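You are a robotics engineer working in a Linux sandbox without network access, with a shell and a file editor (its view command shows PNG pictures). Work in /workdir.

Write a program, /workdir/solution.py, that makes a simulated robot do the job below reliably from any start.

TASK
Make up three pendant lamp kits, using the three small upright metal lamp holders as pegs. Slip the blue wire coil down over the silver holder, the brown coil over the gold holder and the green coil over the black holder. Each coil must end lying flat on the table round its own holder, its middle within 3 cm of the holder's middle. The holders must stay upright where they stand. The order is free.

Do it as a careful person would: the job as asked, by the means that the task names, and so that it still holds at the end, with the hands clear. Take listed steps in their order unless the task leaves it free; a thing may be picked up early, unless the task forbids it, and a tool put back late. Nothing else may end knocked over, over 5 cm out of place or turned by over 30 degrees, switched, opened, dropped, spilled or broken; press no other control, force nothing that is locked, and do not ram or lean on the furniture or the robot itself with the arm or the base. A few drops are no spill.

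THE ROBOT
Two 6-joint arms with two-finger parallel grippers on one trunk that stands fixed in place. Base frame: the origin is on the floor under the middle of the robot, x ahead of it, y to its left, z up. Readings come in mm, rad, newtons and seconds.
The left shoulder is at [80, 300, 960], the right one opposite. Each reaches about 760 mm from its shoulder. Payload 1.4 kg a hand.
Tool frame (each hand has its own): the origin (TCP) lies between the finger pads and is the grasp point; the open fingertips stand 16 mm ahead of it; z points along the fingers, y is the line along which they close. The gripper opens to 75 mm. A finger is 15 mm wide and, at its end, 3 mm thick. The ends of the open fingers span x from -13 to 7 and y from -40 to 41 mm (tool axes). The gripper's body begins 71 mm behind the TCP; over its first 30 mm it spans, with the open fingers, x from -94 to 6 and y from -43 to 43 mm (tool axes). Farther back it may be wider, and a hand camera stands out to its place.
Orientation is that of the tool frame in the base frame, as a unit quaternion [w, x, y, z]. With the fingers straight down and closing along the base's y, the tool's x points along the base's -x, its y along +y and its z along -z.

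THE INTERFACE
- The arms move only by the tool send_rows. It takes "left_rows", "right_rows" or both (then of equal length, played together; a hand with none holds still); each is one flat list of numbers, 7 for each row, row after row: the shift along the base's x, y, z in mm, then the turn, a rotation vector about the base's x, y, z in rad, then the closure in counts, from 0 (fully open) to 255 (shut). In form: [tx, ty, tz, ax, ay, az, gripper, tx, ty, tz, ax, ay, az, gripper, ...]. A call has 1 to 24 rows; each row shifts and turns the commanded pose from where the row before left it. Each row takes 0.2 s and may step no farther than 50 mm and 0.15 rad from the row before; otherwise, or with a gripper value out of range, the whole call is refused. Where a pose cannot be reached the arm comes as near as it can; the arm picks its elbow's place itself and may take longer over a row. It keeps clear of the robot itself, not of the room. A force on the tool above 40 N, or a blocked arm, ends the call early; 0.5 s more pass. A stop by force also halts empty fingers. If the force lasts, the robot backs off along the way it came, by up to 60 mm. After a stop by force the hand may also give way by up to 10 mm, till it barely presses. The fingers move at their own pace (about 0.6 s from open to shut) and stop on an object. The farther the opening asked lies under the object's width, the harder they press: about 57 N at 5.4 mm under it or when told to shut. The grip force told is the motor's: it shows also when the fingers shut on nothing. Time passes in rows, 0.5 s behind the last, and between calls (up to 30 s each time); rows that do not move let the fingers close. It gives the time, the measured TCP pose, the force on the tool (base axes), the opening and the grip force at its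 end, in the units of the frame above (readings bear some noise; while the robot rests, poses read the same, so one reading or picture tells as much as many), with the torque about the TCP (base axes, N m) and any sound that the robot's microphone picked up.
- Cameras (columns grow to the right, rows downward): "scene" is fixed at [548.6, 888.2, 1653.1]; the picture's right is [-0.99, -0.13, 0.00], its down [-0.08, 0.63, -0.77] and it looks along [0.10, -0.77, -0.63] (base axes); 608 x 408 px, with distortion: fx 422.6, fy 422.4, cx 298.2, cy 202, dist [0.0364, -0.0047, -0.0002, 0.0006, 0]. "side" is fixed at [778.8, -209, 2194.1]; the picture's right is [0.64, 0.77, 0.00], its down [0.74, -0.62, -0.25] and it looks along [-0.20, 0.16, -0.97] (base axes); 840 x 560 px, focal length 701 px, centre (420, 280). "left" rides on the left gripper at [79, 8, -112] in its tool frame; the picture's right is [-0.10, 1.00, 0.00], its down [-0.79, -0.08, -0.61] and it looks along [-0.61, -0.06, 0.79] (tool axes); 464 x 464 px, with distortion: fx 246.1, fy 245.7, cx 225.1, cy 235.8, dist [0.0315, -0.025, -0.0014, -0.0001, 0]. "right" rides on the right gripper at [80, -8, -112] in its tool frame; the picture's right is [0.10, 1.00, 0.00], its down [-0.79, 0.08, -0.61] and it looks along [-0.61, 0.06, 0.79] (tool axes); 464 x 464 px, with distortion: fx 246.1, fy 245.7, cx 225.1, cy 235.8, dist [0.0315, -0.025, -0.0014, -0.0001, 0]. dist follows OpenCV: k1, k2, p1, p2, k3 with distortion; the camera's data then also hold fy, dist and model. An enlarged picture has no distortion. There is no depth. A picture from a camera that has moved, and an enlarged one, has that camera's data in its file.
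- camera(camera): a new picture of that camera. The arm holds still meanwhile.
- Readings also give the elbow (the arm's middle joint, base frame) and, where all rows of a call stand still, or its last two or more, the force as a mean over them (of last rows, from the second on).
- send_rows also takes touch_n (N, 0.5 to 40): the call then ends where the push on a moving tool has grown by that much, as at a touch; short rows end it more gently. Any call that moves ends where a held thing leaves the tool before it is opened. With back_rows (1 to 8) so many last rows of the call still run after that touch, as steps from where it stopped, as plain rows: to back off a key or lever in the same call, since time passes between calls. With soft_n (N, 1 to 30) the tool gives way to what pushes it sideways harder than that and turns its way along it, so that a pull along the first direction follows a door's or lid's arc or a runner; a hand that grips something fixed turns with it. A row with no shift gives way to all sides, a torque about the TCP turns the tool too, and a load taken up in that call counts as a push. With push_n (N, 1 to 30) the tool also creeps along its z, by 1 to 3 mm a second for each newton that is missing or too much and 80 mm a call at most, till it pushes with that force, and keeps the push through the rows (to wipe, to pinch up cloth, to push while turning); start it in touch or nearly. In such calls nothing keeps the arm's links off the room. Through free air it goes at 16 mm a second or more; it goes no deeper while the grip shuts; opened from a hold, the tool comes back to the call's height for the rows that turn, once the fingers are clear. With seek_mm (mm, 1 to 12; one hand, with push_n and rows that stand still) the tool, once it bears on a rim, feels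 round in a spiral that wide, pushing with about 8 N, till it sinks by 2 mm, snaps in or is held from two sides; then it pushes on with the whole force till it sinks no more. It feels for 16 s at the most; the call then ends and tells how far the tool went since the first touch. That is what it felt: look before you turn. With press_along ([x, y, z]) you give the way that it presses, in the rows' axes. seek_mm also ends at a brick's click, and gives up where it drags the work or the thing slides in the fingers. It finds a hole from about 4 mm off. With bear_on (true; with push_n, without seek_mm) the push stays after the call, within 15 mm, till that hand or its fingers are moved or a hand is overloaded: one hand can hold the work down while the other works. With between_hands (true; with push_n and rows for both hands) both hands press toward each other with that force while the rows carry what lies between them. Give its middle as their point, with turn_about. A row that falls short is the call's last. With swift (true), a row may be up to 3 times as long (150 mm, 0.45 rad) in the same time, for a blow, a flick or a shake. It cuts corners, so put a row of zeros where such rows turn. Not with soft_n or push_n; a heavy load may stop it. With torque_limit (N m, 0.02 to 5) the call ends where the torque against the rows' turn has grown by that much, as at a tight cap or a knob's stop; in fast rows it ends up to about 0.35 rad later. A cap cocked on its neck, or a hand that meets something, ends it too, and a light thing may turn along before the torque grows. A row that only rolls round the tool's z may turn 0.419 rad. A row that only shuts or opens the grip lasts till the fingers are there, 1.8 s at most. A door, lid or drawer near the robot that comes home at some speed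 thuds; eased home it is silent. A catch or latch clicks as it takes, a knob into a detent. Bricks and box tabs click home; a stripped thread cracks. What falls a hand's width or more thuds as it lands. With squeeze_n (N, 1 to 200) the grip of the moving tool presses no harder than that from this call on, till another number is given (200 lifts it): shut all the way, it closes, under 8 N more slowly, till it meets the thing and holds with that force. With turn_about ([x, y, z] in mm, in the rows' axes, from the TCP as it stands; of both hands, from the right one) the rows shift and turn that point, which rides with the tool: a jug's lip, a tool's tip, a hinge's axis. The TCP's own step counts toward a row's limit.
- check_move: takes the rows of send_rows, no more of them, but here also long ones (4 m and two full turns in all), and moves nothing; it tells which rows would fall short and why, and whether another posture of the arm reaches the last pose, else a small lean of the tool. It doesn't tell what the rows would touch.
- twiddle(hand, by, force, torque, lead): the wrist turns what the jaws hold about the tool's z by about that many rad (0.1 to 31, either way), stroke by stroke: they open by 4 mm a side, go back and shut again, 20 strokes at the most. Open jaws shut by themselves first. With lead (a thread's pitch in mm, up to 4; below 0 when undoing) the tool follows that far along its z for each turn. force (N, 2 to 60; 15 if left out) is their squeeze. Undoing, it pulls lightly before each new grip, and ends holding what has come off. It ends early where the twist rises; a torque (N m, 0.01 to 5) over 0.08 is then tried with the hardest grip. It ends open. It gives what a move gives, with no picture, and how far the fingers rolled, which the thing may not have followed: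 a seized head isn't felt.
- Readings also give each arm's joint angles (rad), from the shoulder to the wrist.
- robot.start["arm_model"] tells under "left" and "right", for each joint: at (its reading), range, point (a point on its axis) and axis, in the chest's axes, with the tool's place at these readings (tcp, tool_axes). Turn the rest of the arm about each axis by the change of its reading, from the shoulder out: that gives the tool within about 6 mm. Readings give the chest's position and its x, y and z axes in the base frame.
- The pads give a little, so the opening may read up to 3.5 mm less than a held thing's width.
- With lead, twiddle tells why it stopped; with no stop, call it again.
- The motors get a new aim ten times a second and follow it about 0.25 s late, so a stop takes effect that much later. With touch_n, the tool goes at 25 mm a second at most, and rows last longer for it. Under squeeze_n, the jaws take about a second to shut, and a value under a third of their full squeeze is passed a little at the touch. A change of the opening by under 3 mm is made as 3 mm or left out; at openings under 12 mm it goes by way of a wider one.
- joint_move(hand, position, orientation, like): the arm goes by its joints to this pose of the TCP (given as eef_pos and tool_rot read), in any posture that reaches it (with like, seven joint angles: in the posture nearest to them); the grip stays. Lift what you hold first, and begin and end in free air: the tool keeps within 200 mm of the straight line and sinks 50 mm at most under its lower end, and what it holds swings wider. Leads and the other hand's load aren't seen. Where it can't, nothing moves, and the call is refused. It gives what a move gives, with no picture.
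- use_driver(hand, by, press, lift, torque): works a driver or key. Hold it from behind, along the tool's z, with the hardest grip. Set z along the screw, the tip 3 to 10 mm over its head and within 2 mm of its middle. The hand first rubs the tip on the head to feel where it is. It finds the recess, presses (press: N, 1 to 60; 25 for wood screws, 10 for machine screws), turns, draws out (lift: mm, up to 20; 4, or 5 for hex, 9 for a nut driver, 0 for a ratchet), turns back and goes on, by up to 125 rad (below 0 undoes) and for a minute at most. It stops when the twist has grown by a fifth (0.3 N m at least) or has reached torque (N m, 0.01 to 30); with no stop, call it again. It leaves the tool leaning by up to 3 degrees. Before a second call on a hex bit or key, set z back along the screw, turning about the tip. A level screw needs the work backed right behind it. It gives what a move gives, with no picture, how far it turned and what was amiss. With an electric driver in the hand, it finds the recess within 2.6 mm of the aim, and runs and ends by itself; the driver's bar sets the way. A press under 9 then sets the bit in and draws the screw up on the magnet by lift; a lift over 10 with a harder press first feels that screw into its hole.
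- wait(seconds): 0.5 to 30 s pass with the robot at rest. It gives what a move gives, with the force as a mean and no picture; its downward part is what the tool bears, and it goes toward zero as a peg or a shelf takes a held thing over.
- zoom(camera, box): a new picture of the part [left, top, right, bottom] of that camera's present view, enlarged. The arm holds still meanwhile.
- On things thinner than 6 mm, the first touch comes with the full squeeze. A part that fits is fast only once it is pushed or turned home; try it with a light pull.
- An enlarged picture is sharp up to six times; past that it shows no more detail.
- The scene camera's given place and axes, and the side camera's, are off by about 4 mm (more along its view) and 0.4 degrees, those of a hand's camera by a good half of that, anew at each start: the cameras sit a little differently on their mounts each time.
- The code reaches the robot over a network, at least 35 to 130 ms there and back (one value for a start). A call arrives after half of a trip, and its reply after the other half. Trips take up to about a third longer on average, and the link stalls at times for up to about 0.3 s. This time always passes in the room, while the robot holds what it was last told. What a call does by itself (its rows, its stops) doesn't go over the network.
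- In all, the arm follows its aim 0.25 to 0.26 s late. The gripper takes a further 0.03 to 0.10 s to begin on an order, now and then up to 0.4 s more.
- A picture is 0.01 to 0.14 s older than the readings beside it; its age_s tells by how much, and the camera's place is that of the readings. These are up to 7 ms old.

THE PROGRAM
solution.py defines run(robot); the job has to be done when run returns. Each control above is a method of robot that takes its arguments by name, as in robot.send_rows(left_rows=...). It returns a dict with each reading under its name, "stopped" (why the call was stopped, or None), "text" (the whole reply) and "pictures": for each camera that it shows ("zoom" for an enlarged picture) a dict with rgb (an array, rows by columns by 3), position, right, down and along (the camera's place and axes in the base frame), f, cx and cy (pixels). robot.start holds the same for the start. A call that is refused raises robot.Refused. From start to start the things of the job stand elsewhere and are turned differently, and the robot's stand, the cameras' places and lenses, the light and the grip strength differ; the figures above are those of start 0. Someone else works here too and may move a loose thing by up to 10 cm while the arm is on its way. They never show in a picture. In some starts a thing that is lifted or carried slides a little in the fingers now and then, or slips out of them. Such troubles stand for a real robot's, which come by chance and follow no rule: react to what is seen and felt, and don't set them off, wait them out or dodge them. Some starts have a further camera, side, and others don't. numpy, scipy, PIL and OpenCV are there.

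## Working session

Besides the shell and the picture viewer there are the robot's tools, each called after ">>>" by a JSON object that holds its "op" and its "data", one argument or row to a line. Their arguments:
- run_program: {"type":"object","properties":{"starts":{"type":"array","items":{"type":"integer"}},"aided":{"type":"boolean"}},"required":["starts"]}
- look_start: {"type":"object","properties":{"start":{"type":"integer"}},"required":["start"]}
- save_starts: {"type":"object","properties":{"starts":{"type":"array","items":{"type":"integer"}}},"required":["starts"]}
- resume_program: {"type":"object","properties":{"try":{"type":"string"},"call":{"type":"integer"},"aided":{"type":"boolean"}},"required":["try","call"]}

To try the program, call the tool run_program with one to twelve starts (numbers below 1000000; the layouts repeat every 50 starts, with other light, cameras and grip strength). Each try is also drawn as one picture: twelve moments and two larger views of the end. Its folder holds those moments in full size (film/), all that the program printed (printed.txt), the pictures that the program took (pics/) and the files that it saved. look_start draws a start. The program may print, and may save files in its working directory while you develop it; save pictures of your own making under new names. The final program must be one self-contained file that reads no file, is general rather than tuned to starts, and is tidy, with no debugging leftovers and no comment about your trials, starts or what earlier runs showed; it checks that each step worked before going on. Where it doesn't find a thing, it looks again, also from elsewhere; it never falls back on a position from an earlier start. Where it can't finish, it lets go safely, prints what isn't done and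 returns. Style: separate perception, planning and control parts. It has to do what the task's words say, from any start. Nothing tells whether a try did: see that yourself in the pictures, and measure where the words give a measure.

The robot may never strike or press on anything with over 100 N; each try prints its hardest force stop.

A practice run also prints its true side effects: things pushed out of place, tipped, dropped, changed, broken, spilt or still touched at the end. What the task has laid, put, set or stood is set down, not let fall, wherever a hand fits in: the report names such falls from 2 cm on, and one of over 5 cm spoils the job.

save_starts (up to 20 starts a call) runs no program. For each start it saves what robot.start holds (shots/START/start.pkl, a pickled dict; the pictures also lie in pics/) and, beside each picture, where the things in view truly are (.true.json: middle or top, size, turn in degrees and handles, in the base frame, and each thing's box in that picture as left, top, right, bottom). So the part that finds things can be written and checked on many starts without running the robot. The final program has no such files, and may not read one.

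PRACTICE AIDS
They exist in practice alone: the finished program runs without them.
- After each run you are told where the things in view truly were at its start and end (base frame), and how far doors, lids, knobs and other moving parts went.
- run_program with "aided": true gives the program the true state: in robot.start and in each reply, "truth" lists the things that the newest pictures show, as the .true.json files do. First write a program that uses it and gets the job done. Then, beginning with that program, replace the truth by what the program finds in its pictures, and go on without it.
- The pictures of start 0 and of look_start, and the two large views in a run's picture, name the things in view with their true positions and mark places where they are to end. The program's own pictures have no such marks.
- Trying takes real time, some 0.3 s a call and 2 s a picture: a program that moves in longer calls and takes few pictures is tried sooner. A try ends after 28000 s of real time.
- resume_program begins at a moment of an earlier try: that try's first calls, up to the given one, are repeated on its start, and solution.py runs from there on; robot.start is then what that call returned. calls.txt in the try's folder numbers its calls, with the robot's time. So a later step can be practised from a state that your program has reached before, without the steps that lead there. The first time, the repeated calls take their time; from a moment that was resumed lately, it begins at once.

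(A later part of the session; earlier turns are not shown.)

```bash
cd /workdir; ls; ls dev dev/src; cat dev/build.sh; wc -l dev/src/*; ls runs | tail -20
```

```text
dev
pics
runs
shots
solution.py
start0
dev:
base.py
build.sh
calls.py
cam.py
col.py
data.py
e1.py
ed.py
exp_base.py
f.sh
geo.py
kin.py
kin2.py
layouts.pkl
lib.py
m1.png
m2.png
m3.png
montage.py
ov.py
p1.py
p2.py
p3.py
pics.py
reach.py
rel.py
show.py
src
src_v1
src_v2a
src_v2b
summ.py
t1.py
t10.py
t11.py
t12.py
t13.py
t14.py
t15.py
t16.py
t17.py
t18.py
t19.py
t2.py
t20.py
t21.py
t22.py
t23.py
t24.py
t25.py
t26.py
t27.py
t28.py
t29.py
t3.py
t30.py
t31.py
t32.py
t33.py
t34.py
t35.py
t36.py
t37.py
t38.py
t39.py
t4.py
t40.py
t41.py
t42.py
t43.py
t44.py
t45.py
t5.py
t6.py
t7.py
t8.py
t9.py
tr.sh
tracing.py
truth.py
v.png
v2.png
w2.pkl
wood.pkl
z1.png

dev/src:
10_common.py
20_perception.py
30_planning.py
40_control.py
50_job.py
#!/bin/bash
# build.sh [dev [hidden cameras]] : concatenates the sources into solution.py
cd /workdir/dev
cat src/*.py > ../solution.py
if [ "$1" = dev ]; then echo "HIDE='$2'.split()" >> ../solution.py; cat tracing.py >> ../solution.py; [ -n "$3" ] && cat $3 >> ../solution.py; fi
python3 -c "import ast;ast.parse(open('../solution.py').read())" && wc -l ../solution.py
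  235 dev/src/10_common.py
  595 dev/src/20_perception.py
  476 dev/src/30_planning.py
  190 dev/src/40_control.py
  216 dev/src/50_job.py
 1712 total
019_start363
019_start402
019_start406
019_start416
019_start417
020_start202
020_start210
020_start218
020_start257
020_start258
020_start265
020_start303
020_start311
020_start313
020_start319
020_start356
020_start414
021_start208
022_start208
023_start208
```

```bash
cd /workdir; cat dev/src/10_common* dev/src/20_perception*
```

```text
"""Slip three wire coils over three lamp holders.

A coil is gripped by its wall, carried with its far side raised, hooked over
its holder and set on its near edge. Easing the fingers apart then lowers it
flat. Lengths are in mm and angles in rad, in the base frame unless noted.

Parts: geometry, perception, planning, control, the job.
"""
from contextlib import suppress
from dataclasses import dataclass, replace
from itertools import combinations

import cv2
import numpy as np
from scipy import ndimage
from scipy.optimize import least_squares
from scipy.spatial.transform import Rotation


class Setback(Exception):
    """A step didn't work out."""


class Stopped(Setback):
    """A move was cut short or refused."""


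# =============================================================================
# Geometry
# =============================================================================

KITS = {"blue": "silver", "brown": "gold", "green": "black"}
COIL, HOLDER = "coil", "holder"
TOLERANCE = 24.5         # how far a coil's middle may be measured from its holder's at the end

TABLE_Z = 880.0

COIL_MID = 65.0          # radius of the middle of the wall
COIL_WALL = 13.0         # half the width of the wall
COIL_HALF = 14.5         # half the height
COIL_CORNER = 5.0        # rounding of the wall's section
COIL_OUTER = COIL_MID + COIL_WALL
COIL_REACH = 83.0        # the wall bulges this far out at the ties and at every eighth of a turn from them

HOLDER_RADIUS = 22.0
HOLDER_HEIGHT = 62.0

UP = np.array([0.0, 0.0, 1.0])
DEG = np.pi / 180


def unit(v):
    return v / np.linalg.norm(v, axis=-1, keepdims=True)


def dot(a, b):
    return np.sum(a * b, axis=-1)


def level(azimuth):
    """Horizontal unit vector(s) at the given azimuth."""
    return np.stack([np.cos(azimuth), np.sin(azimuth), np.zeros_like(azimuth)], -1)


def turn(rotvec):
    return Rotation.from_rotvec(rotvec).as_matrix()


def rotvec(matrix):
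    return Rotation.from_matrix(matrix).as_rotvec()


def angle_between(a, b):
    return np.arctan2(np.linalg.norm(np.cross(a, b)), a @ b)


def ground_distance(a, b):
    return float(np.linalg.norm(a[:2] - b[:2]))


def azimuth_of(v):
    return np.arctan2(v[..., 1], v[..., 0])


def wrap(angle):
    return (angle + np.pi) % (2 * np.pi) - np.pi


@dataclass(frozen=True)
class Pose:
    """A rigid frame: origin p and axes R (as columns). Both may be batches."""
    p: np.ndarray
    R: np.ndarray

    def __matmul__(self, other):
        return Pose(self.point(other.p), self.R @ other.R)

    def __getitem__(self, index):
        return Pose(self.p[index], self.R[index])

    def point(self, local):
        return self.p + (self.R @ np.asarray(local, float)[..., None])[..., 0]

    def points(self, local):
        """The (n, 3) local points, placed by each pose of the batch."""
        return self.p[..., None, :] + local @ np.swapaxes(self.R, -1, -2)

    def inverse(self):
        back = np.swapaxes(self.R, -1, -2)
        return Pose(-(back @ self.p[..., None])[..., 0], back)

    def shifted(self, offset):
        return Pose(self.p + offset, self.R)

    def is_near(self, other, distance, angle):
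        return np.linalg.norm(self.p - other.p) < distance and np.linalg.norm(rotvec(self.R @ other.R.T)) < angle

    @staticmethod
    def from_axes(p, x, y):
        p, x, y = np.broadcast_arrays(p, x, y)
        return Pose(p, np.stack([x, y, np.cross(x, y)], -1))

    @staticmethod
    def stack(poses):
        return Pose(np.array([pose.p for pose in poses]), np.array([pose.R for pose in poses]))


def interpolate(waypoints, step, turn_step):
    """Poses along straight legs through the waypoints, without the first one."""
    poses = []
    for a, b in zip(waypoints, waypoints[1:]):
        shift, swing = b.p - a.p, rotvec(b.R @ a.R.T)
        count = int(max(np.linalg.norm(shift) / step, np.linalg.norm(swing) / turn_step)) + 1
        poses += [Pose(a.p + shift * k / count, turn(swing * k / count) @ a.R) for k in range(1, count + 1)]
    return poses


@dataclass(frozen=True)
class Ring:
    """Where a coil is: its middle and its axis."""
    centre: np.ndarray
    normal: np.ndarray

    @staticmethod
    def lying(xy):
        return Ring(np.array([xy[0], xy[1], TABLE_Z + COIL_HALF]), UP)

    @property
    def tilt(self):
        return angle_between(self.normal, UP)

    @property
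    def height(self):
        """How far its lowest point is above the table."""
        drop = ((COIL_OUTER - COIL_CORNER) * np.sin(self.tilt)
                + (COIL_HALF - COIL_CORNER) * abs(np.cos(self.tilt)) + COIL_CORNER)
        return self.centre[2] - drop - TABLE_Z

    def at_height(self, height):
        return Ring(self.centre + (height - self.height) * UP, self.normal)

    def is_near(self, other, distance, angle):
        return (np.linalg.norm(self.centre - other.centre) < distance
                and angle_between(self.normal, other.normal) < angle)

    def motion_to(self, other):
        """The least rigid motion that lays this ring on the other."""
        axis = np.cross(self.normal, other.normal) + 1e-12
        R = turn(unit(axis) * angle_between(self.normal, other.normal))
        return Pose(other.centre - R @ self.centre, R)

    def moved(self, pose):
        return Ring(pose.point(self.centre), pose.R @ self.normal)

    def distance(self, points):
        """Signed distance of points from the coil's surface."""
        offset = points - self.centre
        height = offset @ self.normal
        radius = np.sqrt(np.maximum(dot(offset, offset) - height ** 2, 0))
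        return box_distance(np.abs(radius - COIL_MID) - COIL_WALL + COIL_CORNER,
                            np.abs(height) - COIL_HALF + COIL_CORNER) - COIL_CORNER

    def wall_points(self, count):
        """Points round the middle of the wall."""
        across = unit(np.cross(self.normal, np.eye(3)[np.argmin(np.abs(self.normal))]))
        axes = np.array([across, np.cross(self.normal, across), self.normal])
        return self.centre + COIL_MID * level(np.arange(count) * 2 * np.pi / count) @ axes


def box_distance(a, b):
    """Signed distance from a rectangle, given the excess over its two half sizes."""
    return np.hypot(np.maximum(a, 0), np.maximum(b, 0)) + np.minimum(np.maximum(a, b), 0)


def holder_distance(foot, points):
    """Signed distance of points from the holder that stands at foot."""
    offset = points - foot
    return box_distance(np.hypot(offset[..., 0], offset[..., 1]) - HOLDER_RADIUS,
                        offset[..., 2] - HOLDER_HEIGHT)


class World:
    """What is known of the table. Coils, their ties' azimuths and their holders' feet go by the coil's colour."""

    def __init__(self, clutter):
        self.coils, self.ties, self.holders = {}, {}, {}
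        self.clutter = clutter

    def places(self):
        return {**{(COIL, colour): ring.centre for colour, ring in self.coils.items()},
                **{(HOLDER, colour): foot for colour, foot in self.holders.items()}}

    def put(self, kind, colour, place):
        if kind == COIL:
            self.coils[colour], self.ties[colour] = Ring.lying(place), 0.0
        else:
            self.holders[colour] = place

    def knows(self, colour):
        return colour in self.coils and colour in self.holders

    def offset(self, colour):
        return ground_distance(self.coils[colour].centre, self.holders[colour])

    def encircles(self, colour):
        return self.knows(colour) and self.coils[colour].tilt < 12 * DEG and self.offset(colour) < 40

    def is_seated(self, colour):
        return self.knows(colour) and self.coils[colour].tilt == 0 and self.offset(colour) < TOLERANCE

    def clearance(self, points, but_coil=None, but_holder=None):
        """Distance of the points from the nearest coil or holder."""
        distances = [ring.distance(points) for colour, ring in self.coils.items() if colour != but_coil]
        distances += [holder_distance(foot, points) for colour, foot in self.holders.items() if colour != but_holder]
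        return np.min([np.full(points.shape[:-1], np.inf), *distances], axis=0)


# =============================================================================
# Perception
# =============================================================================

# Hues are pairs (log red/green, log green/blue); tints are hues relative to the wood's.
WOOD = np.log([172.0, 151.0, 125.0])     # each camera is balanced to show the table in this colour
DARK = np.log(18.0)                      # the table is brighter than this even in shadow

CLEAR_LEAN = 6 * DEG     # a coil that rests on a holder or on another coil leans more than this
SLIGHT_LEAN = 1.6 * DEG  # one that rests on the rim of other things may lean as little as this
SURE_COIL = 0.4          # support from which a coil's fit counts as a measurement
SURE_HOLDER = 0.5        # score from which a holder counts as seen where it is expected
CLEAR_HOLDER = 0.6       # and from which it counts anywhere else

FIXED_DOUBT = (5.0, 0.4 * DEG)       # how far a camera's pose may be off: a fixed one's and a hand's
HAND_DOUBT = (15.0, 4 * DEG)
LYING = (1.0, 0.1 * DEG)             # how far a coil on the table may seem raised and tilted to a trued camera


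class View:
    """A balanced, distortion-free picture with its camera's pose (x right, y down, z along)."""

    def __init__(self, picture, pose, gains=1.0):
        self.pose = pose
        self.focal = np.array([picture["f"], picture.get("fy", picture["f"])], float)
        self.middle = np.array([picture["cx"], picture["cy"]], float)
        rgb = np.ascontiguousarray(picture["rgb"])
        if np.any(picture.get("dist", 0)):
            lens = np.diag([*self.focal, 1.0])
            lens[:2, 2] = self.middle
            rgb = cv2.undistort(rgb, lens, np.asarray(picture["dist"], float))
        self.size = np.array(rgb.shape[1::-1])
        self.log = np.log(cv2.GaussianBlur(np.float32(rgb * gains), (0, 0), 0.8) + 4)
        self.light = self.log.mean(axis=2)
        hue = self.log[..., :2] - self.log[..., 1:]
        wood = self._wood_pixels(hue)
        self.tint = hue - np.median(hue[wood], axis=0)
        self.wood_light = float(np.median(self.light[wood]))
        self.paint = {colour: paint_mask(self.tint, colour) for colour in KITS}
        self.coils = ndimage.binary_opening(np.any(list(self.paint.values()), axis=0), np.ones((4, 4)))

    def _wood_pixels(self, hue):
        wood = (np.abs(hue + np.diff(WOOD)) < [0.08, 0.09]).all(axis=2) & (self.light > WOOD.mean() - 1.2)
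        return wood if wood.any() else np.ones_like(wood)

    def project(self, points):
        local = (points - self.pose.p) @ self.pose.R
        depth = np.where(local[..., 2:] > 1, local[..., 2:], 1e-3)
        return local[..., :2] / depth * self.focal + self.middle

    def rays(self, pixels):
        flat = (pixels - self.middle) / self.focal
        return unit(np.column_stack([flat, np.ones(len(flat))])) @ self.pose.R.T

    def contains(self, pixels, border=0):
        return ((pixels >= border) & (pixels <= self.size - 1 - border)).all(axis=-1)

    def pixels_per_mm(self, point):
        return self.focal[0] / max((point - self.pose.p) @ self.pose.R[:, 2], 1.0)


def sample(image, pixels):
    """The image's values at the pixels; zero outside of it."""
    flat = np.clip(pixels, -10, 1e4).astype(np.float32).reshape(-1, 2)
    padded = np.resize(flat, (len(flat) // 1024 + 1, 1024, 2))
    values = cv2.remap(np.asarray(image, np.float32), padded, None, cv2.INTER_LINEAR)
    return values.reshape(-1, *image.shape[2:])[:len(flat)].reshape(pixels.shape[:-1] + image.shape[2:])


def table_grid(area, step, z):
    x, y = np.meshgrid(*(np.arange(lo, hi + step / 2, step) for lo, hi in area.T), indexing="ij")
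    return np.stack([x, y, np.full_like(x, z)], -1)


def around(point, reach):
    return np.array([point[:2] - reach, point[:2] + reach])


# ---- coils ------------------------------------------------------------------

def paint_mask(tint, colour):
    """The pixels that have the colour of this coil."""
    red, yellow = tint[..., 0], tint[..., 1]
    if colour == "blue":
        mask = (0.5 * red + 0.86 * yellow < -0.36) & (yellow < 0.7 * red)
    elif colour == "green":
        mask = (0.9 * red - 0.42 * yellow < -0.2) & (yellow > -0.12)
    else:
        mask = (red - 0.5 * np.maximum(yellow, 0) > 0.085) & (red < 0.5) & (yellow > -0.05) & (yellow < 0.22)
    return ndimage.binary_opening(mask, np.ones((2, 2)))


def spot_coil(view, colour, area):
    """The likeliest place of a lying coil in the area, and the share of its wall seen there."""
    step = 4.0
    margin = COIL_OUTER + 30
    grid = table_grid(area + [[-margin], [margin]], step, TABLE_Z + 1.4 * COIL_HALF)
    painted = sample(view.paint[colour], view.project(grid))
    span = np.arange(-int(margin / step), int(margin / step) + 1) * step
    radius = np.hypot(*np.meshgrid(span, span))
    wall = np.abs(radius - COIL_MID) < COIL_WALL - 2
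    clear = (radius < 25) | ((radius > COIL_OUTER + 16) & (radius < margin))
    kernel = wall / wall.sum() - 0.7 * clear / clear.sum()
    inner = (slice(len(span) // 2, -(len(span) // 2)),) * 2
    score = cv2.filter2D(painted, -1, kernel.astype(np.float32))[inner]
    best = np.unravel_index(np.argmax(score), score.shape)
    return Ring.lying(grid[inner][best]), float(score[best])


class Outline:
    """Sight rays through the edge of a coil's paint in one view, where the dark hand doesn't border it."""

    def __init__(self, view, colour, near, slack):
        groove = int(np.clip(3 * view.pixels_per_mm(near.centre), 1, 7)) | 1
        mask = cv2.morphologyEx(view.paint[colour].astype(np.uint8), cv2.MORPH_CLOSE,
                                cv2.getStructuringElement(cv2.MORPH_ELLIPSE, (groove, groove)))
        patches = ndimage.label(mask)[0]
        on_wall = view.project(near.wall_points(180))
        on_wall = on_wall[view.contains(on_wall)].astype(int)
        mask &= np.isin(patches, patches[on_wall[:, 1], on_wall[:, 0]])
        soft = cv2.GaussianBlur(mask.astype(np.float32), (0, 0), 1.5)
        rows, columns = np.nonzero(mask > cv2.erode(mask, cv2.getStructuringElement(cv2.MORPH_CROSS, (3, 3))))
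        slope_down, slope_right = np.gradient(soft)
        outward = -unit(np.column_stack([slope_right[rows, columns], slope_down[rows, columns]]) + 1e-9)
        pixels = np.column_stack([columns, rows]) + 0.5 * outward
        beyond = pixels + 3 * outward
        keep = (view.contains(beyond, 6) & (sample(soft, beyond) < 0.15)
                & (sample(soft, pixels - 2 * outward) > 0.7) & (sample(view.light, beyond) > DARK))
        self.origin = view.pose.p
        self.rays = view.rays(pixels[keep])
        self.rays = self.rays[self.misses(near) < slack]
        self.rays = self.rays[::len(self.rays) // 250 + 1]

    def misses(self, ring):
        """By how much each ray misses the coil; negative where it passes through."""
        depths = (self.rays @ (ring.centre - self.origin))[:, None] + np.linspace(-84, 84, 57)
< truncated lines 374-531 >
...median(sample(view.light, body)) - np.percentile(sample(view.light, ground), 65)
    return "black" if shade < -1.05 else "silver"


@dataclass(frozen=True)
class HolderFit:
    foot: np.ndarray
    finish: str
    score: float


def find_holders(view, area, floor=TABLE_Z, least=0.25):
    """The holders that stand in the area, the clearest first."""
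    step, block = 3.0, 40
    grid = table_grid(area, step, floor)
    scale = view.pixels_per_mm(grid.mean(axis=(0, 1)))
    field = edge_field(view, max(0.5, 0.9 * scale))
    score = np.zeros(grid.shape[:2])
    for i in range(0, grid.shape[0], block):
        for j in range(0, grid.shape[1], block):
            feet = grid[i:i + block, j:j + block]
            if view.contains(view.project(feet + 40 * UP)).any():
                score[i:i + block, j:j + block] = holder_scores(view, field, feet)
    peaks = (score == ndimage.maximum_filter(score, 15)) & (score > 0.6 * least)
    field = edge_field(view, max(0.4, 0.5 * scale))
    fits = []
    for foot in grid[peaks][np.argsort(-score[peaks])[:12]]:
        feet = table_grid(around(foot, 4.0), 0.5, floor).reshape(-1, 3)
        fine = holder_scores(view, field, feet)
        if fine.max() > least:
            foot = feet[np.argmax(fine)]
            fits.append(HolderFit(foot, holder_finish(view, foot), float(fine.max())))
    return sorted(fits, key=lambda fit: -fit.score)


def refind_holder(view, world, colour):
    """This kit's holder, where it stood or moved nearby; None if it can't be seen."""
    last = world.holders[colour]
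    others = [foot for other, foot in world.holders.items() if other != colour]
    for fit in find_holders(view, around(last, 125.0)):
        if any(ground_distance(fit.foot, foot) < 40 for foot in others):
            continue
        moved = ground_distance(fit.foot, last)
        if fit.score > (SURE_HOLDER if moved < 6 else CLEAR_HOLDER) and (moved < 25 or fit.finish == KITS[colour]):
            return fit
    return None


def mean_foot(fits):
    return np.average([fit.foot for fit in fits], axis=0, weights=[fit.score ** 2 for fit in fits])


# ---- other things on the table ----------------------------------------------

class Clutter:
    """Large things on the far part of the table: where there is no coil and none of the views shows bare wood."""
    AREA = np.array([[520.0, -680.0], [1000.0, 560.0]])
    STEP = 4.0
    LEAST_RADIUS = 50.0
    HEIGHT = 150.0

    def __init__(self, views=(), coils=()):
        grid = table_grid(self.AREA, self.STEP, TABLE_Z + 3)
        seen, bare = np.zeros((2, *grid.shape[:2]), bool)
        for view in views:
            pixels = view.project(grid)
            warmth = sample(cv2.GaussianBlur(view.tint.sum(axis=2), (0, 0), 1), pixels)
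            wood = (warmth > -0.075) & (warmth < 0.3) & (sample(view.light, pixels) > view.wood_light - 0.7)
            seen |= view.contains(pixels)
            bare |= ndimage.binary_opening(wood, np.ones((3, 3)))
        patches = ndimage.label(bare)[0]
        bare &= np.bincount(patches.ravel())[patches] > 400
        for ring in coils:
            bare |= np.linalg.norm(grid - ring.centre, axis=-1) < COIL_OUTER
        core = self._distance_from(bare) > self.LEAST_RADIUS
        solid = seen & (self._distance_from(core) <= self.LEAST_RADIUS)
        self.map = self._distance_from(solid) - self._distance_from(~solid)

    def _distance_from(self, mask):
        return self.STEP * ndimage.distance_transform_edt(~mask) if mask.any() else np.full(mask.shape, 1000.0)

    def distance(self, points):
        """Signed distance of the points from the clutter's outline on the table."""
        within = np.clip(points[..., :2], *self.AREA)
        cells = (within - self.AREA[0]) / self.STEP
        return sample(self.map, cells[..., ::-1]) + np.linalg.norm(points[..., :2] - within, axis=-1)

    def clearance(self, points):
        """Distance of the points from the clutter, taken as a steep mound."""
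        heights = points[..., 2] - TABLE_Z
        return np.maximum(self.distance(points) + 0.3 * heights, heights - self.HEIGHT)

    def may_prop(self, ring):
        """Whether the ring is near enough to rest on the clutter, and slopes down away from it."""
        here, downhill = self.distance(ring.centre + np.outer([0, 10], level(azimuth_of(ring.normal))))
        return here < COIL_REACH + 15 and downhill > here + 3


# ---- cameras ----------------------------------------------------------------

def picture_pose(picture):
    u, _, vt = np.linalg.svd(np.array([picture["right"], picture["down"], picture["along"]], float).T)
    return Pose(np.array(picture["position"], float), u @ vt)


def white_balance(view, percentile):
    """The gains for a camera's channels, given which percentile of the table's brightness is well-lit wood."""
    pixels = view.project(table_grid(np.array([[390.0, -450.0], [750.0, 450.0]]), 4.0, TABLE_Z))
    pixels = pixels[view.contains(pixels, 10)]
    if not len(pixels):
        return 1.0
    light = sample(view.light, pixels)
    lit = np.abs(light - np.percentile(light, percentile, method="nearest")) < 0.35
    return np.exp(WOOD - np.median(sample(view.log, pixels[lit]), axis=0))


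class Camera:
    """A fixed camera or, given its pose, that of a resting hand, whose gripper hides much of the table."""

    def __init__(self, robot, name, pose=None):
        self.robot, self.name = robot, name
        self.doubt, self.spreads = (HAND_DOUBT, HAND_DOUBT) if pose else (FIXED_DOUBT, LYING)
        picture = robot.start["pictures"][name]
        self.pose = pose or picture_pose(picture)
        self.overview = View(picture, self.pose)
        self.gains = white_balance(View(picture, picture_pose(picture)), 97 if pose else 60)

    def look(self):
        return View(self.robot.camera(camera=self.name)["pictures"][self.name], self.pose, self.gains)

    def close_up(self, area, top=110.0):
        """A view of this area of the table up to that height; None if it lies outside the picture."""
        corners = np.array([[x, y, TABLE_Z + z] for x in area[:, 0] for y in area[:, 1] for z in (0, top)])
        pixels = np.clip(self.overview.project(corners), 0, self.overview.size)
        low, high = pixels.min(axis=0), pixels.max(axis=0)
        if (high - low).min() < 20:
            return None
        reply = self.robot.zoom(camera=self.name, box=[int(edge) for edge in (*low, *high)])
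        return View(reply["pictures"]["zoom"], self.pose, self.gains)


def close_ups(cameras, *points, reach):
    area = np.array([np.min(points, axis=0)[:2] - reach, np.max(points, axis=0)[:2] + reach])
    return [view for camera in cameras if (view := camera.close_up(area))]


def sight_things(tiles):
    """What one camera's views of their areas show, as {(kind, colour): (score, point)}."""
    colours = {finish: colour for colour, finish in KITS.items()}
    sightings = []
    for view, area in tiles:
        for colour in KITS:
            ring, seen = spot_coil(view, colour, area)
            if seen > 0.3:
                fit = fit_expected_coil([view], colour, ring, *LYING)
                sightings.append((fit.support + seen, (COIL, colour), fit.ring.centre))
        sightings += [(fit.score, (HOLDER, colours[fit.finish]), fit.foot)
                      for fit in find_holders(view, area) if fit.score > CLEAR_HOLDER and fit.finish]
    return {thing: (score, point) for score, thing, point in sorted(sightings, key=lambda sighting: sighting[0])}


def reproject(point, old, new):
    """Where a point that a camera at the old pose saw lies, at the same height, if it was at the new pose."""
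    ray = (new @ old.inverse()).point(point) - new.p
    return new.p + ray * (point[2] - new.p[2]) / ray[2]


def reconcile(cameras, sightings, known):
    """Poses for the cameras with which their sightings agree with each other and with the known places."""
    doubts = np.array([np.repeat(camera.doubt, 3) for camera in cameras])

    def poses_at(x):
        return [Pose(camera.pose.p + change[:3], turn(change[3:]) @ camera.pose.R)
                for camera, change in zip(cameras, x.reshape(-1, 6) * doubts)]

    def gaps_at(x):
        places = [{thing: reproject(point, camera.pose, pose) for thing, (_, point) in seen.items()}
                  for camera, pose, seen in zip(cameras, poses_at(x), sightings)]
        return np.reshape([(a[thing] - b[thing])[:2] for a, b in combinations([known, *places], 2)
                           for thing in a if thing in b], (-1, 2))

    start = np.zeros(doubts.size)
    same = np.linalg.norm(gaps_at(start), axis=1) < 120

    def residuals(x):
        gaps = gaps_at(x)[same].ravel() / 1.5
        return np.concatenate([x, gaps / (1 + gaps ** 2 / 4) ** 0.25])

    return poses_at(least_squares(residuals, start).x)


# ---- keeping track ----------------------------------------------------------

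def kit(*colours):
    return {(kind, colour) for kind in (COIL, HOLDER) for colour in colours}


class Tracker:
    """Keeps the world up to date from the pictures, and tells the hands where they truly are."""
    AREAS = [np.array([[360.0, y - 200], [880.0, y + 200]]) for y in (-320, -30, 260)]

    def __init__(self, robot):
        self.cameras = [Camera(robot, name) for name in ("scene", "side") if name in robot.start["pictures"]]
        self.world = World(Clutter())

    def first_look(self):
        views = self.survey(self.cameras, kit(*KITS))
        self.world.clutter = Clutter(views, self.world.coils.values())

    def survey(self, cameras, wanted):
        """Look over the whole table for the wanted things, and true up the cameras' poses. Returns the views."""
        tiles = [[(view, area + [[-60], [60]]) for area in self.AREAS if (view := camera.close_up(area))]
                 for camera in cameras]
        sightings = [sight_things(own) for own in tiles]
        known = {thing: place for thing, place in self.world.places().items() if thing not in wanted}
        found = []
        for camera, pose, own, seen in zip(cameras, reconcile(cameras, sightings, known), tiles, sightings):
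            found += [(score, thing, reproject(point, camera.pose, pose)) for thing, (score, point) in seen.items()]
            camera.pose = pose
            for view, _ in own:
                view.pose = pose
        for _, (kind, colour), point in sorted(found, key=lambda entry: -entry[0]):
            taken = any(other == kind and ground_distance(point, place) < 40 for (other, _), place in known.items())
            if (kind, colour) in wanted and (kind, colour) not in known and not taken:
                known[kind, colour] = point
                self.world.put(kind, colour, point)
        return [view for own in tiles for view, _ in own]

    def search(self, cameras, wanted):
        """Find and measure the wanted things anywhere on the table. Returns those that are still missing."""
        self.survey(cameras, wanted)
        return wanted - self.measure(cameras, {colour for _, colour in wanted})

    def measure(self, cameras, colours):
        """Look closely at the things of these kits, about where they last were. Returns those that were seen."""
        seen = set()
        for colour in sorted(colours):
            places = [place for thing, place in self.world.places().items() if thing in kit(colour)]
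            views = close_ups(cameras, *places, reach=160) if places else []
            if colour in self.world.holders and self._update_holder(views, colour):
                seen.add((HOLDER, colour))
            if colour in self.world.coils and self._update_coil(views, colour, cameras[0].spreads):
                seen.add((COIL, colour))
        return seen

    def sight_coil(self, hand, colour):
        """Measure the coil from just above it, and by that where the hand truly is; failing that, from afar."""
        view, clutter, last = hand.look(), self.world.clutter, self.world.coils[colour]
        near = fit_resting_coil([view], colour, around(last.centre, 130), clutter, HAND_DOUBT)
        if near.support < SURE_COIL:
            if (COIL, colour) in self.measure(self.cameras, [colour]):
                return
            raise Setback("it isn't where it was")
        views = close_ups(self.cameras, near.ring.centre, reach=140)
        far = fit_resting_coil(views, colour, around(near.ring.centre, 50), clutter, LYING)
        if far.support >= SURE_COIL:
            ring = far.at_rest
        else:
            ring = last if near.at_rest.is_near(last, 25.0, 10 * DEG) else near.at_rest
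        hand.correct(near.ring.motion_to(ring))
        view.pose = hand.camera_pose
        self.world.coils[colour], self.world.ties[colour] = ring, tie_azimuth([view], ring)

    def confirm_coil(self, hand, colour):
        """Tells whether the coil still lies where it was sighted, and trues the hand on it if that sees it well."""
        ring = self.world.coils[colour]
        near = fit_expected_coil([hand.look()], colour, ring, 10.0, 4 * DEG)
        if near.support >= 0.3 and near.ring.is_near(ring, 11.0, 10 * DEG):
            hand.correct(near.ring.motion_to(ring))
            return True
        far = fit_expected_coil(close_ups(self.cameras, ring.centre, reach=120), colour, ring, *LYING)
        return far.support >= SURE_COIL and far.ring.is_near(ring, 5.0, 4 * DEG)

    def track(self, hand, colour, standing=False):
        """Measure how the gripped coil lies in the fingers, where it truly is, and where its holder is."""
        if not hand.holds_fast():
            raise Setback("it slipped from the fingers")
        held = fit_held_coil(hand.look(), colour, hand.coil, hand.pose.R[:, 2])
        if held.support >= SURE_COIL:
            hand.take_hold(held.ring)
        guess = hand.coil.at_height(0) if standing else hand.coil
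        views = close_ups(self.cameras, guess.centre, self.world.holders[colour], reach=120)
        seen = fit_expected_coil(views, colour, guess, 1.5 if standing else 3.0, 3 * DEG)
        if max(held.support, seen.support) < SURE_COIL:
            raise Setback("it can't be made out in the fingers")
        hand.correct(hand.coil.motion_to(seen.ring if seen.support >= SURE_COIL else guess))
        self._update_holder(views, colour)

    def _update_coil(self, views, colour, spreads):
        area = around(self.world.coils[colour].centre, 150)
        fit = fit_resting_coil(views, colour, area, self.world.clutter, spreads)
        if fit.support >= SURE_COIL:
            self.world.coils[colour], self.world.ties[colour] = fit.at_rest, tie_azimuth(views, fit.at_rest)
        return fit.support >= SURE_COIL

    def _update_holder(self, views, colour):
        fits = [fit for view in views if (fit := refind_holder(view, self.world, colour))]
        if fits:
            self.world.holders[colour] = mean_foot(fits)
        return bool(fits)
```

```bash
cd /workdir; sed -n 135,300p dev/src/20_perception.py
```

```text
    def misses(self, ring):
        """By how much each ray misses the coil; negative where it passes through."""
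        depths = (self.rays @ (ring.centre - self.origin))[:, None] + np.linspace(-84, 84, 57)
        return ring.distance(self.origin + self.rays[:, None] * np.maximum(depths, 50)[..., None]).min(axis=1)

    def grazed_sectors(self, ring, sectors=24):
        """Which sectors of the coil's circumference the outline touches."""
        grazing = self.rays[np.abs(self.misses(ring)) < 2.0]
        apart = np.linalg.norm(np.cross(grazing[:, None], ring.wall_points(sectors) - self.origin), axis=2)
        return np.bincount(apart.argmin(axis=1), minlength=sectors) >= 2


@dataclass(frozen=True)
class CoilFit:
    ring: Ring
    support: float      # share of the coil's circumference at which its outline was found
    misfit: float       # what is left unexplained; comparable between fits to the same outlines
    leans: bool = False

    @property
    def at_rest(self):
        return self.ring.at_height(0) if self.leans else Ring.lying(self.ring.centre)


def best_fit(fits):
    return max(fits, key=lambda fit: fit.support - fit.misfit / 60)


def fit_coil(outlines, guess, height_spread, tilt_spread):
    """Fit the coil's solid to its outlines. The spreads say how far it may rise and tilt from the guess.

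    In each view the coil may seem a little thicker and a little larger than it is.
    """
    outlines = [outline for outline in outlines if len(outline.rays) >= 25]
    if not outlines:
        return CoilFit(guess, 0.0, np.inf)
    axes = unit(guess.wall_points(4)[:2] - guess.centre)

    def ring_at(x):
        return Ring(guess.centre + x[:3], unit(guess.normal + x[3:5] @ axes / COIL_MID))

    def seemings(x):
        ring = ring_at(x)
        return [Ring(ring.centre + (outline.origin - ring.centre) * growth / COIL_MID, ring.normal)
                for outline, growth in zip(outlines, x[5::2])]

    def residuals(x, softness):
        parts = [x[:3] / 40, x[3:5] / COIL_MID / tilt_spread, x[5::2] / 1.5, x[6::2] / 0.6,
                 [(ring_at(x).height - guess.height) / height_spread]]
        for outline, seeming, swelling in zip(outlines, seemings(x), x[6::2]):
            misses = outline.misses(seeming) - swelling
            robust = misses / np.hypot(1, misses / np.where(misses < 0, softness, 2 * softness))
            parts.append(robust * np.sqrt(40 / max(len(misses), 125)))
        return np.concatenate(parts)

    def jacobian(x, softness):
        here = residuals(x, softness)
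        return np.column_stack([(residuals(x + step, softness) - here) / 0.1 for step in 0.1 * np.eye(len(x))])

    def solve(softnesses):
        x = np.zeros(5 + 2 * len(outlines))
        for softness in softnesses:
            result = least_squares(residuals, x, jacobian, args=(softness,), method="lm", max_nfev=20, xtol=1e-3)
            x = result.x
        grazed = [outline.grazed_sectors(seeming) for outline, seeming in zip(outlines, seemings(x))]
        return CoilFit(ring_at(x), float(np.any(grazed, axis=0).mean()), result.cost)

    return best_fit([solve((10.0, 3.0, 1.2)), solve((3.0, 1.2))])


def fit_expected_coil(views, colour, guess, height_spread, tilt_spread):
    return fit_coil([Outline(view, colour, guess, slack=50.0) for view in views], guess, height_spread, tilt_spread)


def fit_held_coil(view, colour, expected, along):
    """Find the gripped coil in the hand's view. It may have slid along the fingers."""
    outlines = [Outline(view, colour, expected, slack=60.0)]
    guesses = [Ring(expected.centre + slid * along, expected.normal) for slid in (0.0, 14.0, 28.0)]
    return best_fit(fit_coil(outlines, guess, 10.0, 10 * DEG) for guess in guesses)


def fit_resting_coil(views, colour, area, clutter, spreads):
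    """Find a coil that lies flat or leans on something. The spreads allow for doubt about the cameras' poses."""
    flat, seen = max((spot_coil(view, colour, area) for view in views), key=lambda spot: spot[1], default=(None, 0))
    if seen < 0.12:
        return CoilFit(flat, 0.0, np.inf)
    height_spread, tilt_spread = spreads
    outlines = [Outline(view, colour, flat, slack=60.0) for view in views]
    lying = fit_coil(outlines, flat, height_spread, tilt_spread)
    tilted = [Ring(flat.centre, turn(20 * DEG * level(way)) @ UP).at_height(0) for way in np.arange(4) * np.pi / 2]
    leaning = best_fit(fit_coil(outlines, guess, height_spread, 20 * DEG) for guess in [lying.ring, *tilted])
    least = SLIGHT_LEAN if clutter.may_prop(leaning.ring) else CLEAR_LEAN
    if leaning.ring.tilt > least + tilt_spread and leaning.misfit < lying.misfit - 3:
        return replace(leaning, leans=True)
    return lying


def tie_azimuth(views, ring):
    """The azimuth of the two white ties that face each other across the coil."""
    step = 2 * DEG
    ways = level(np.arange(180) * step)
    ways = unit(ways - np.outer(ways @ ring.normal, ring.normal))
    top = ring.centre + COIL_HALF * ring.normal + ways[:, None] * (COIL_MID + np.arange(-7, 6, 4))[:, None]
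    lights = [sample(view.light, view.project(top)).mean(axis=1) for view in views]
    peaks = sum(ndimage.white_tophat(light, 9, mode="wrap") for light in lights)
    return step * np.argmax(ndimage.gaussian_filter1d(peaks[:90] + peaks[90:], 1, mode="wrap"))


# ---- holders ----------------------------------------------------------------

# Circles that show as edges on a holder: radius, height, and how much of each faces the camera.
HOLDER_CIRCLES = ((21.0, 62.0, 180 * DEG), (16.5, 62.0, 180 * DEG), (24.5, 43.0, 105 * DEG), (22.0, 1.0, 85 * DEG))


def edge_field(view, blur):
    """Per pixel: the edge's direction as a doubled-angle vector, and whether the coils leave it in view."""
    log = cv2.GaussianBlur(view.log, (0, 0), blur)
    dx, dy = (cv2.Sobel(log, -1, *order) * (blur + 0.8) / 8 for order in ((1, 0), (0, 1)))
    xx, yy, xy = ((a * b).mean(axis=2) for a, b in ((dx, dx), (dy, dy), (dx, dy)))
    strength = xx + yy + 0.03 ** 2
    in_view = ~ndimage.binary_dilation(view.coils, iterations=3)
    return np.dstack([(xx - yy) / strength * in_view, 2 * xy / strength * in_view, in_view]).astype(np.float32)


def holder_edges(toward):
    """Points on a holder's edges, from its foot, and their tangents, seen from the azimuth toward."""
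    points, tangents = [], []
    for radius, height, half in HOLDER_CIRCLES:
        count = round(half / (9 * DEG))
        azimuths = toward + half * (2 * np.arange(count) + 1 - count) / count
        points.append(radius * level(azimuths) + height * UP)
        tangents.append(level(azimuths + np.pi / 2))
    for side in (-1, 1):
        heights = np.linspace(4, 34, 7)[:, None]
        points.append(HOLDER_RADIUS * level(toward + side * np.pi / 2) + heights * UP)
        tangents.append(np.tile(UP, (len(heights), 1)))
    return np.concatenate(points), np.concatenate(tangents)


def holder_scores(view, field, feet):
    """How well a holder standing at each of the feet, which lie close together, explains the edges."""
    middle = feet.reshape(-1, 3).mean(axis=0)
    points, tangents = holder_edges(azimuth_of(view.pose.p - middle))
    along = unit(view.project(middle + points + tangents) - view.project(middle + points) + 1e-9)
    wanted = np.column_stack([along[:, 1] ** 2 - along[:, 0] ** 2, -2 * along[:, 0] * along[:, 1]])
    found = sample(field, view.project(feet[..., None, :] + points))
    return dot(found[..., :2], wanted).sum(axis=-1) / np.maximum(found[..., 2].sum(axis=-1), 0.75 * len(points))


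def holder_finish(view, foot):
    """Whether the holder at foot is gold, black or silver."""
    azimuths = np.linspace(0, 2 * np.pi, 24, endpoint=False)
    body = view.project(foot + np.concatenate([14 * level(azimuths) + z * UP for z in (35, 48, 60)]))
    body = body[view.contains(body) & (sample(view.coils, body) < 0.5)]
    ground = view.project(foot + np.concatenate([r * level(azimuths) for r in (45, 70, 100)]))
    ground = ground[view.contains(ground) & (sample(view.coils, ground) < 0.5)]
    if not len(body) or not len(ground):
        return None
    if np.median(sample(view.tint, body)[:, 1]) > 0.14:
        return "gold"
    shade = np.median(sample(view.light, body)) - np.percentile(sample(view.light, ground), 65)
    return "black" if shade < -1.05 else "silver"


@dataclass(frozen=True)
```

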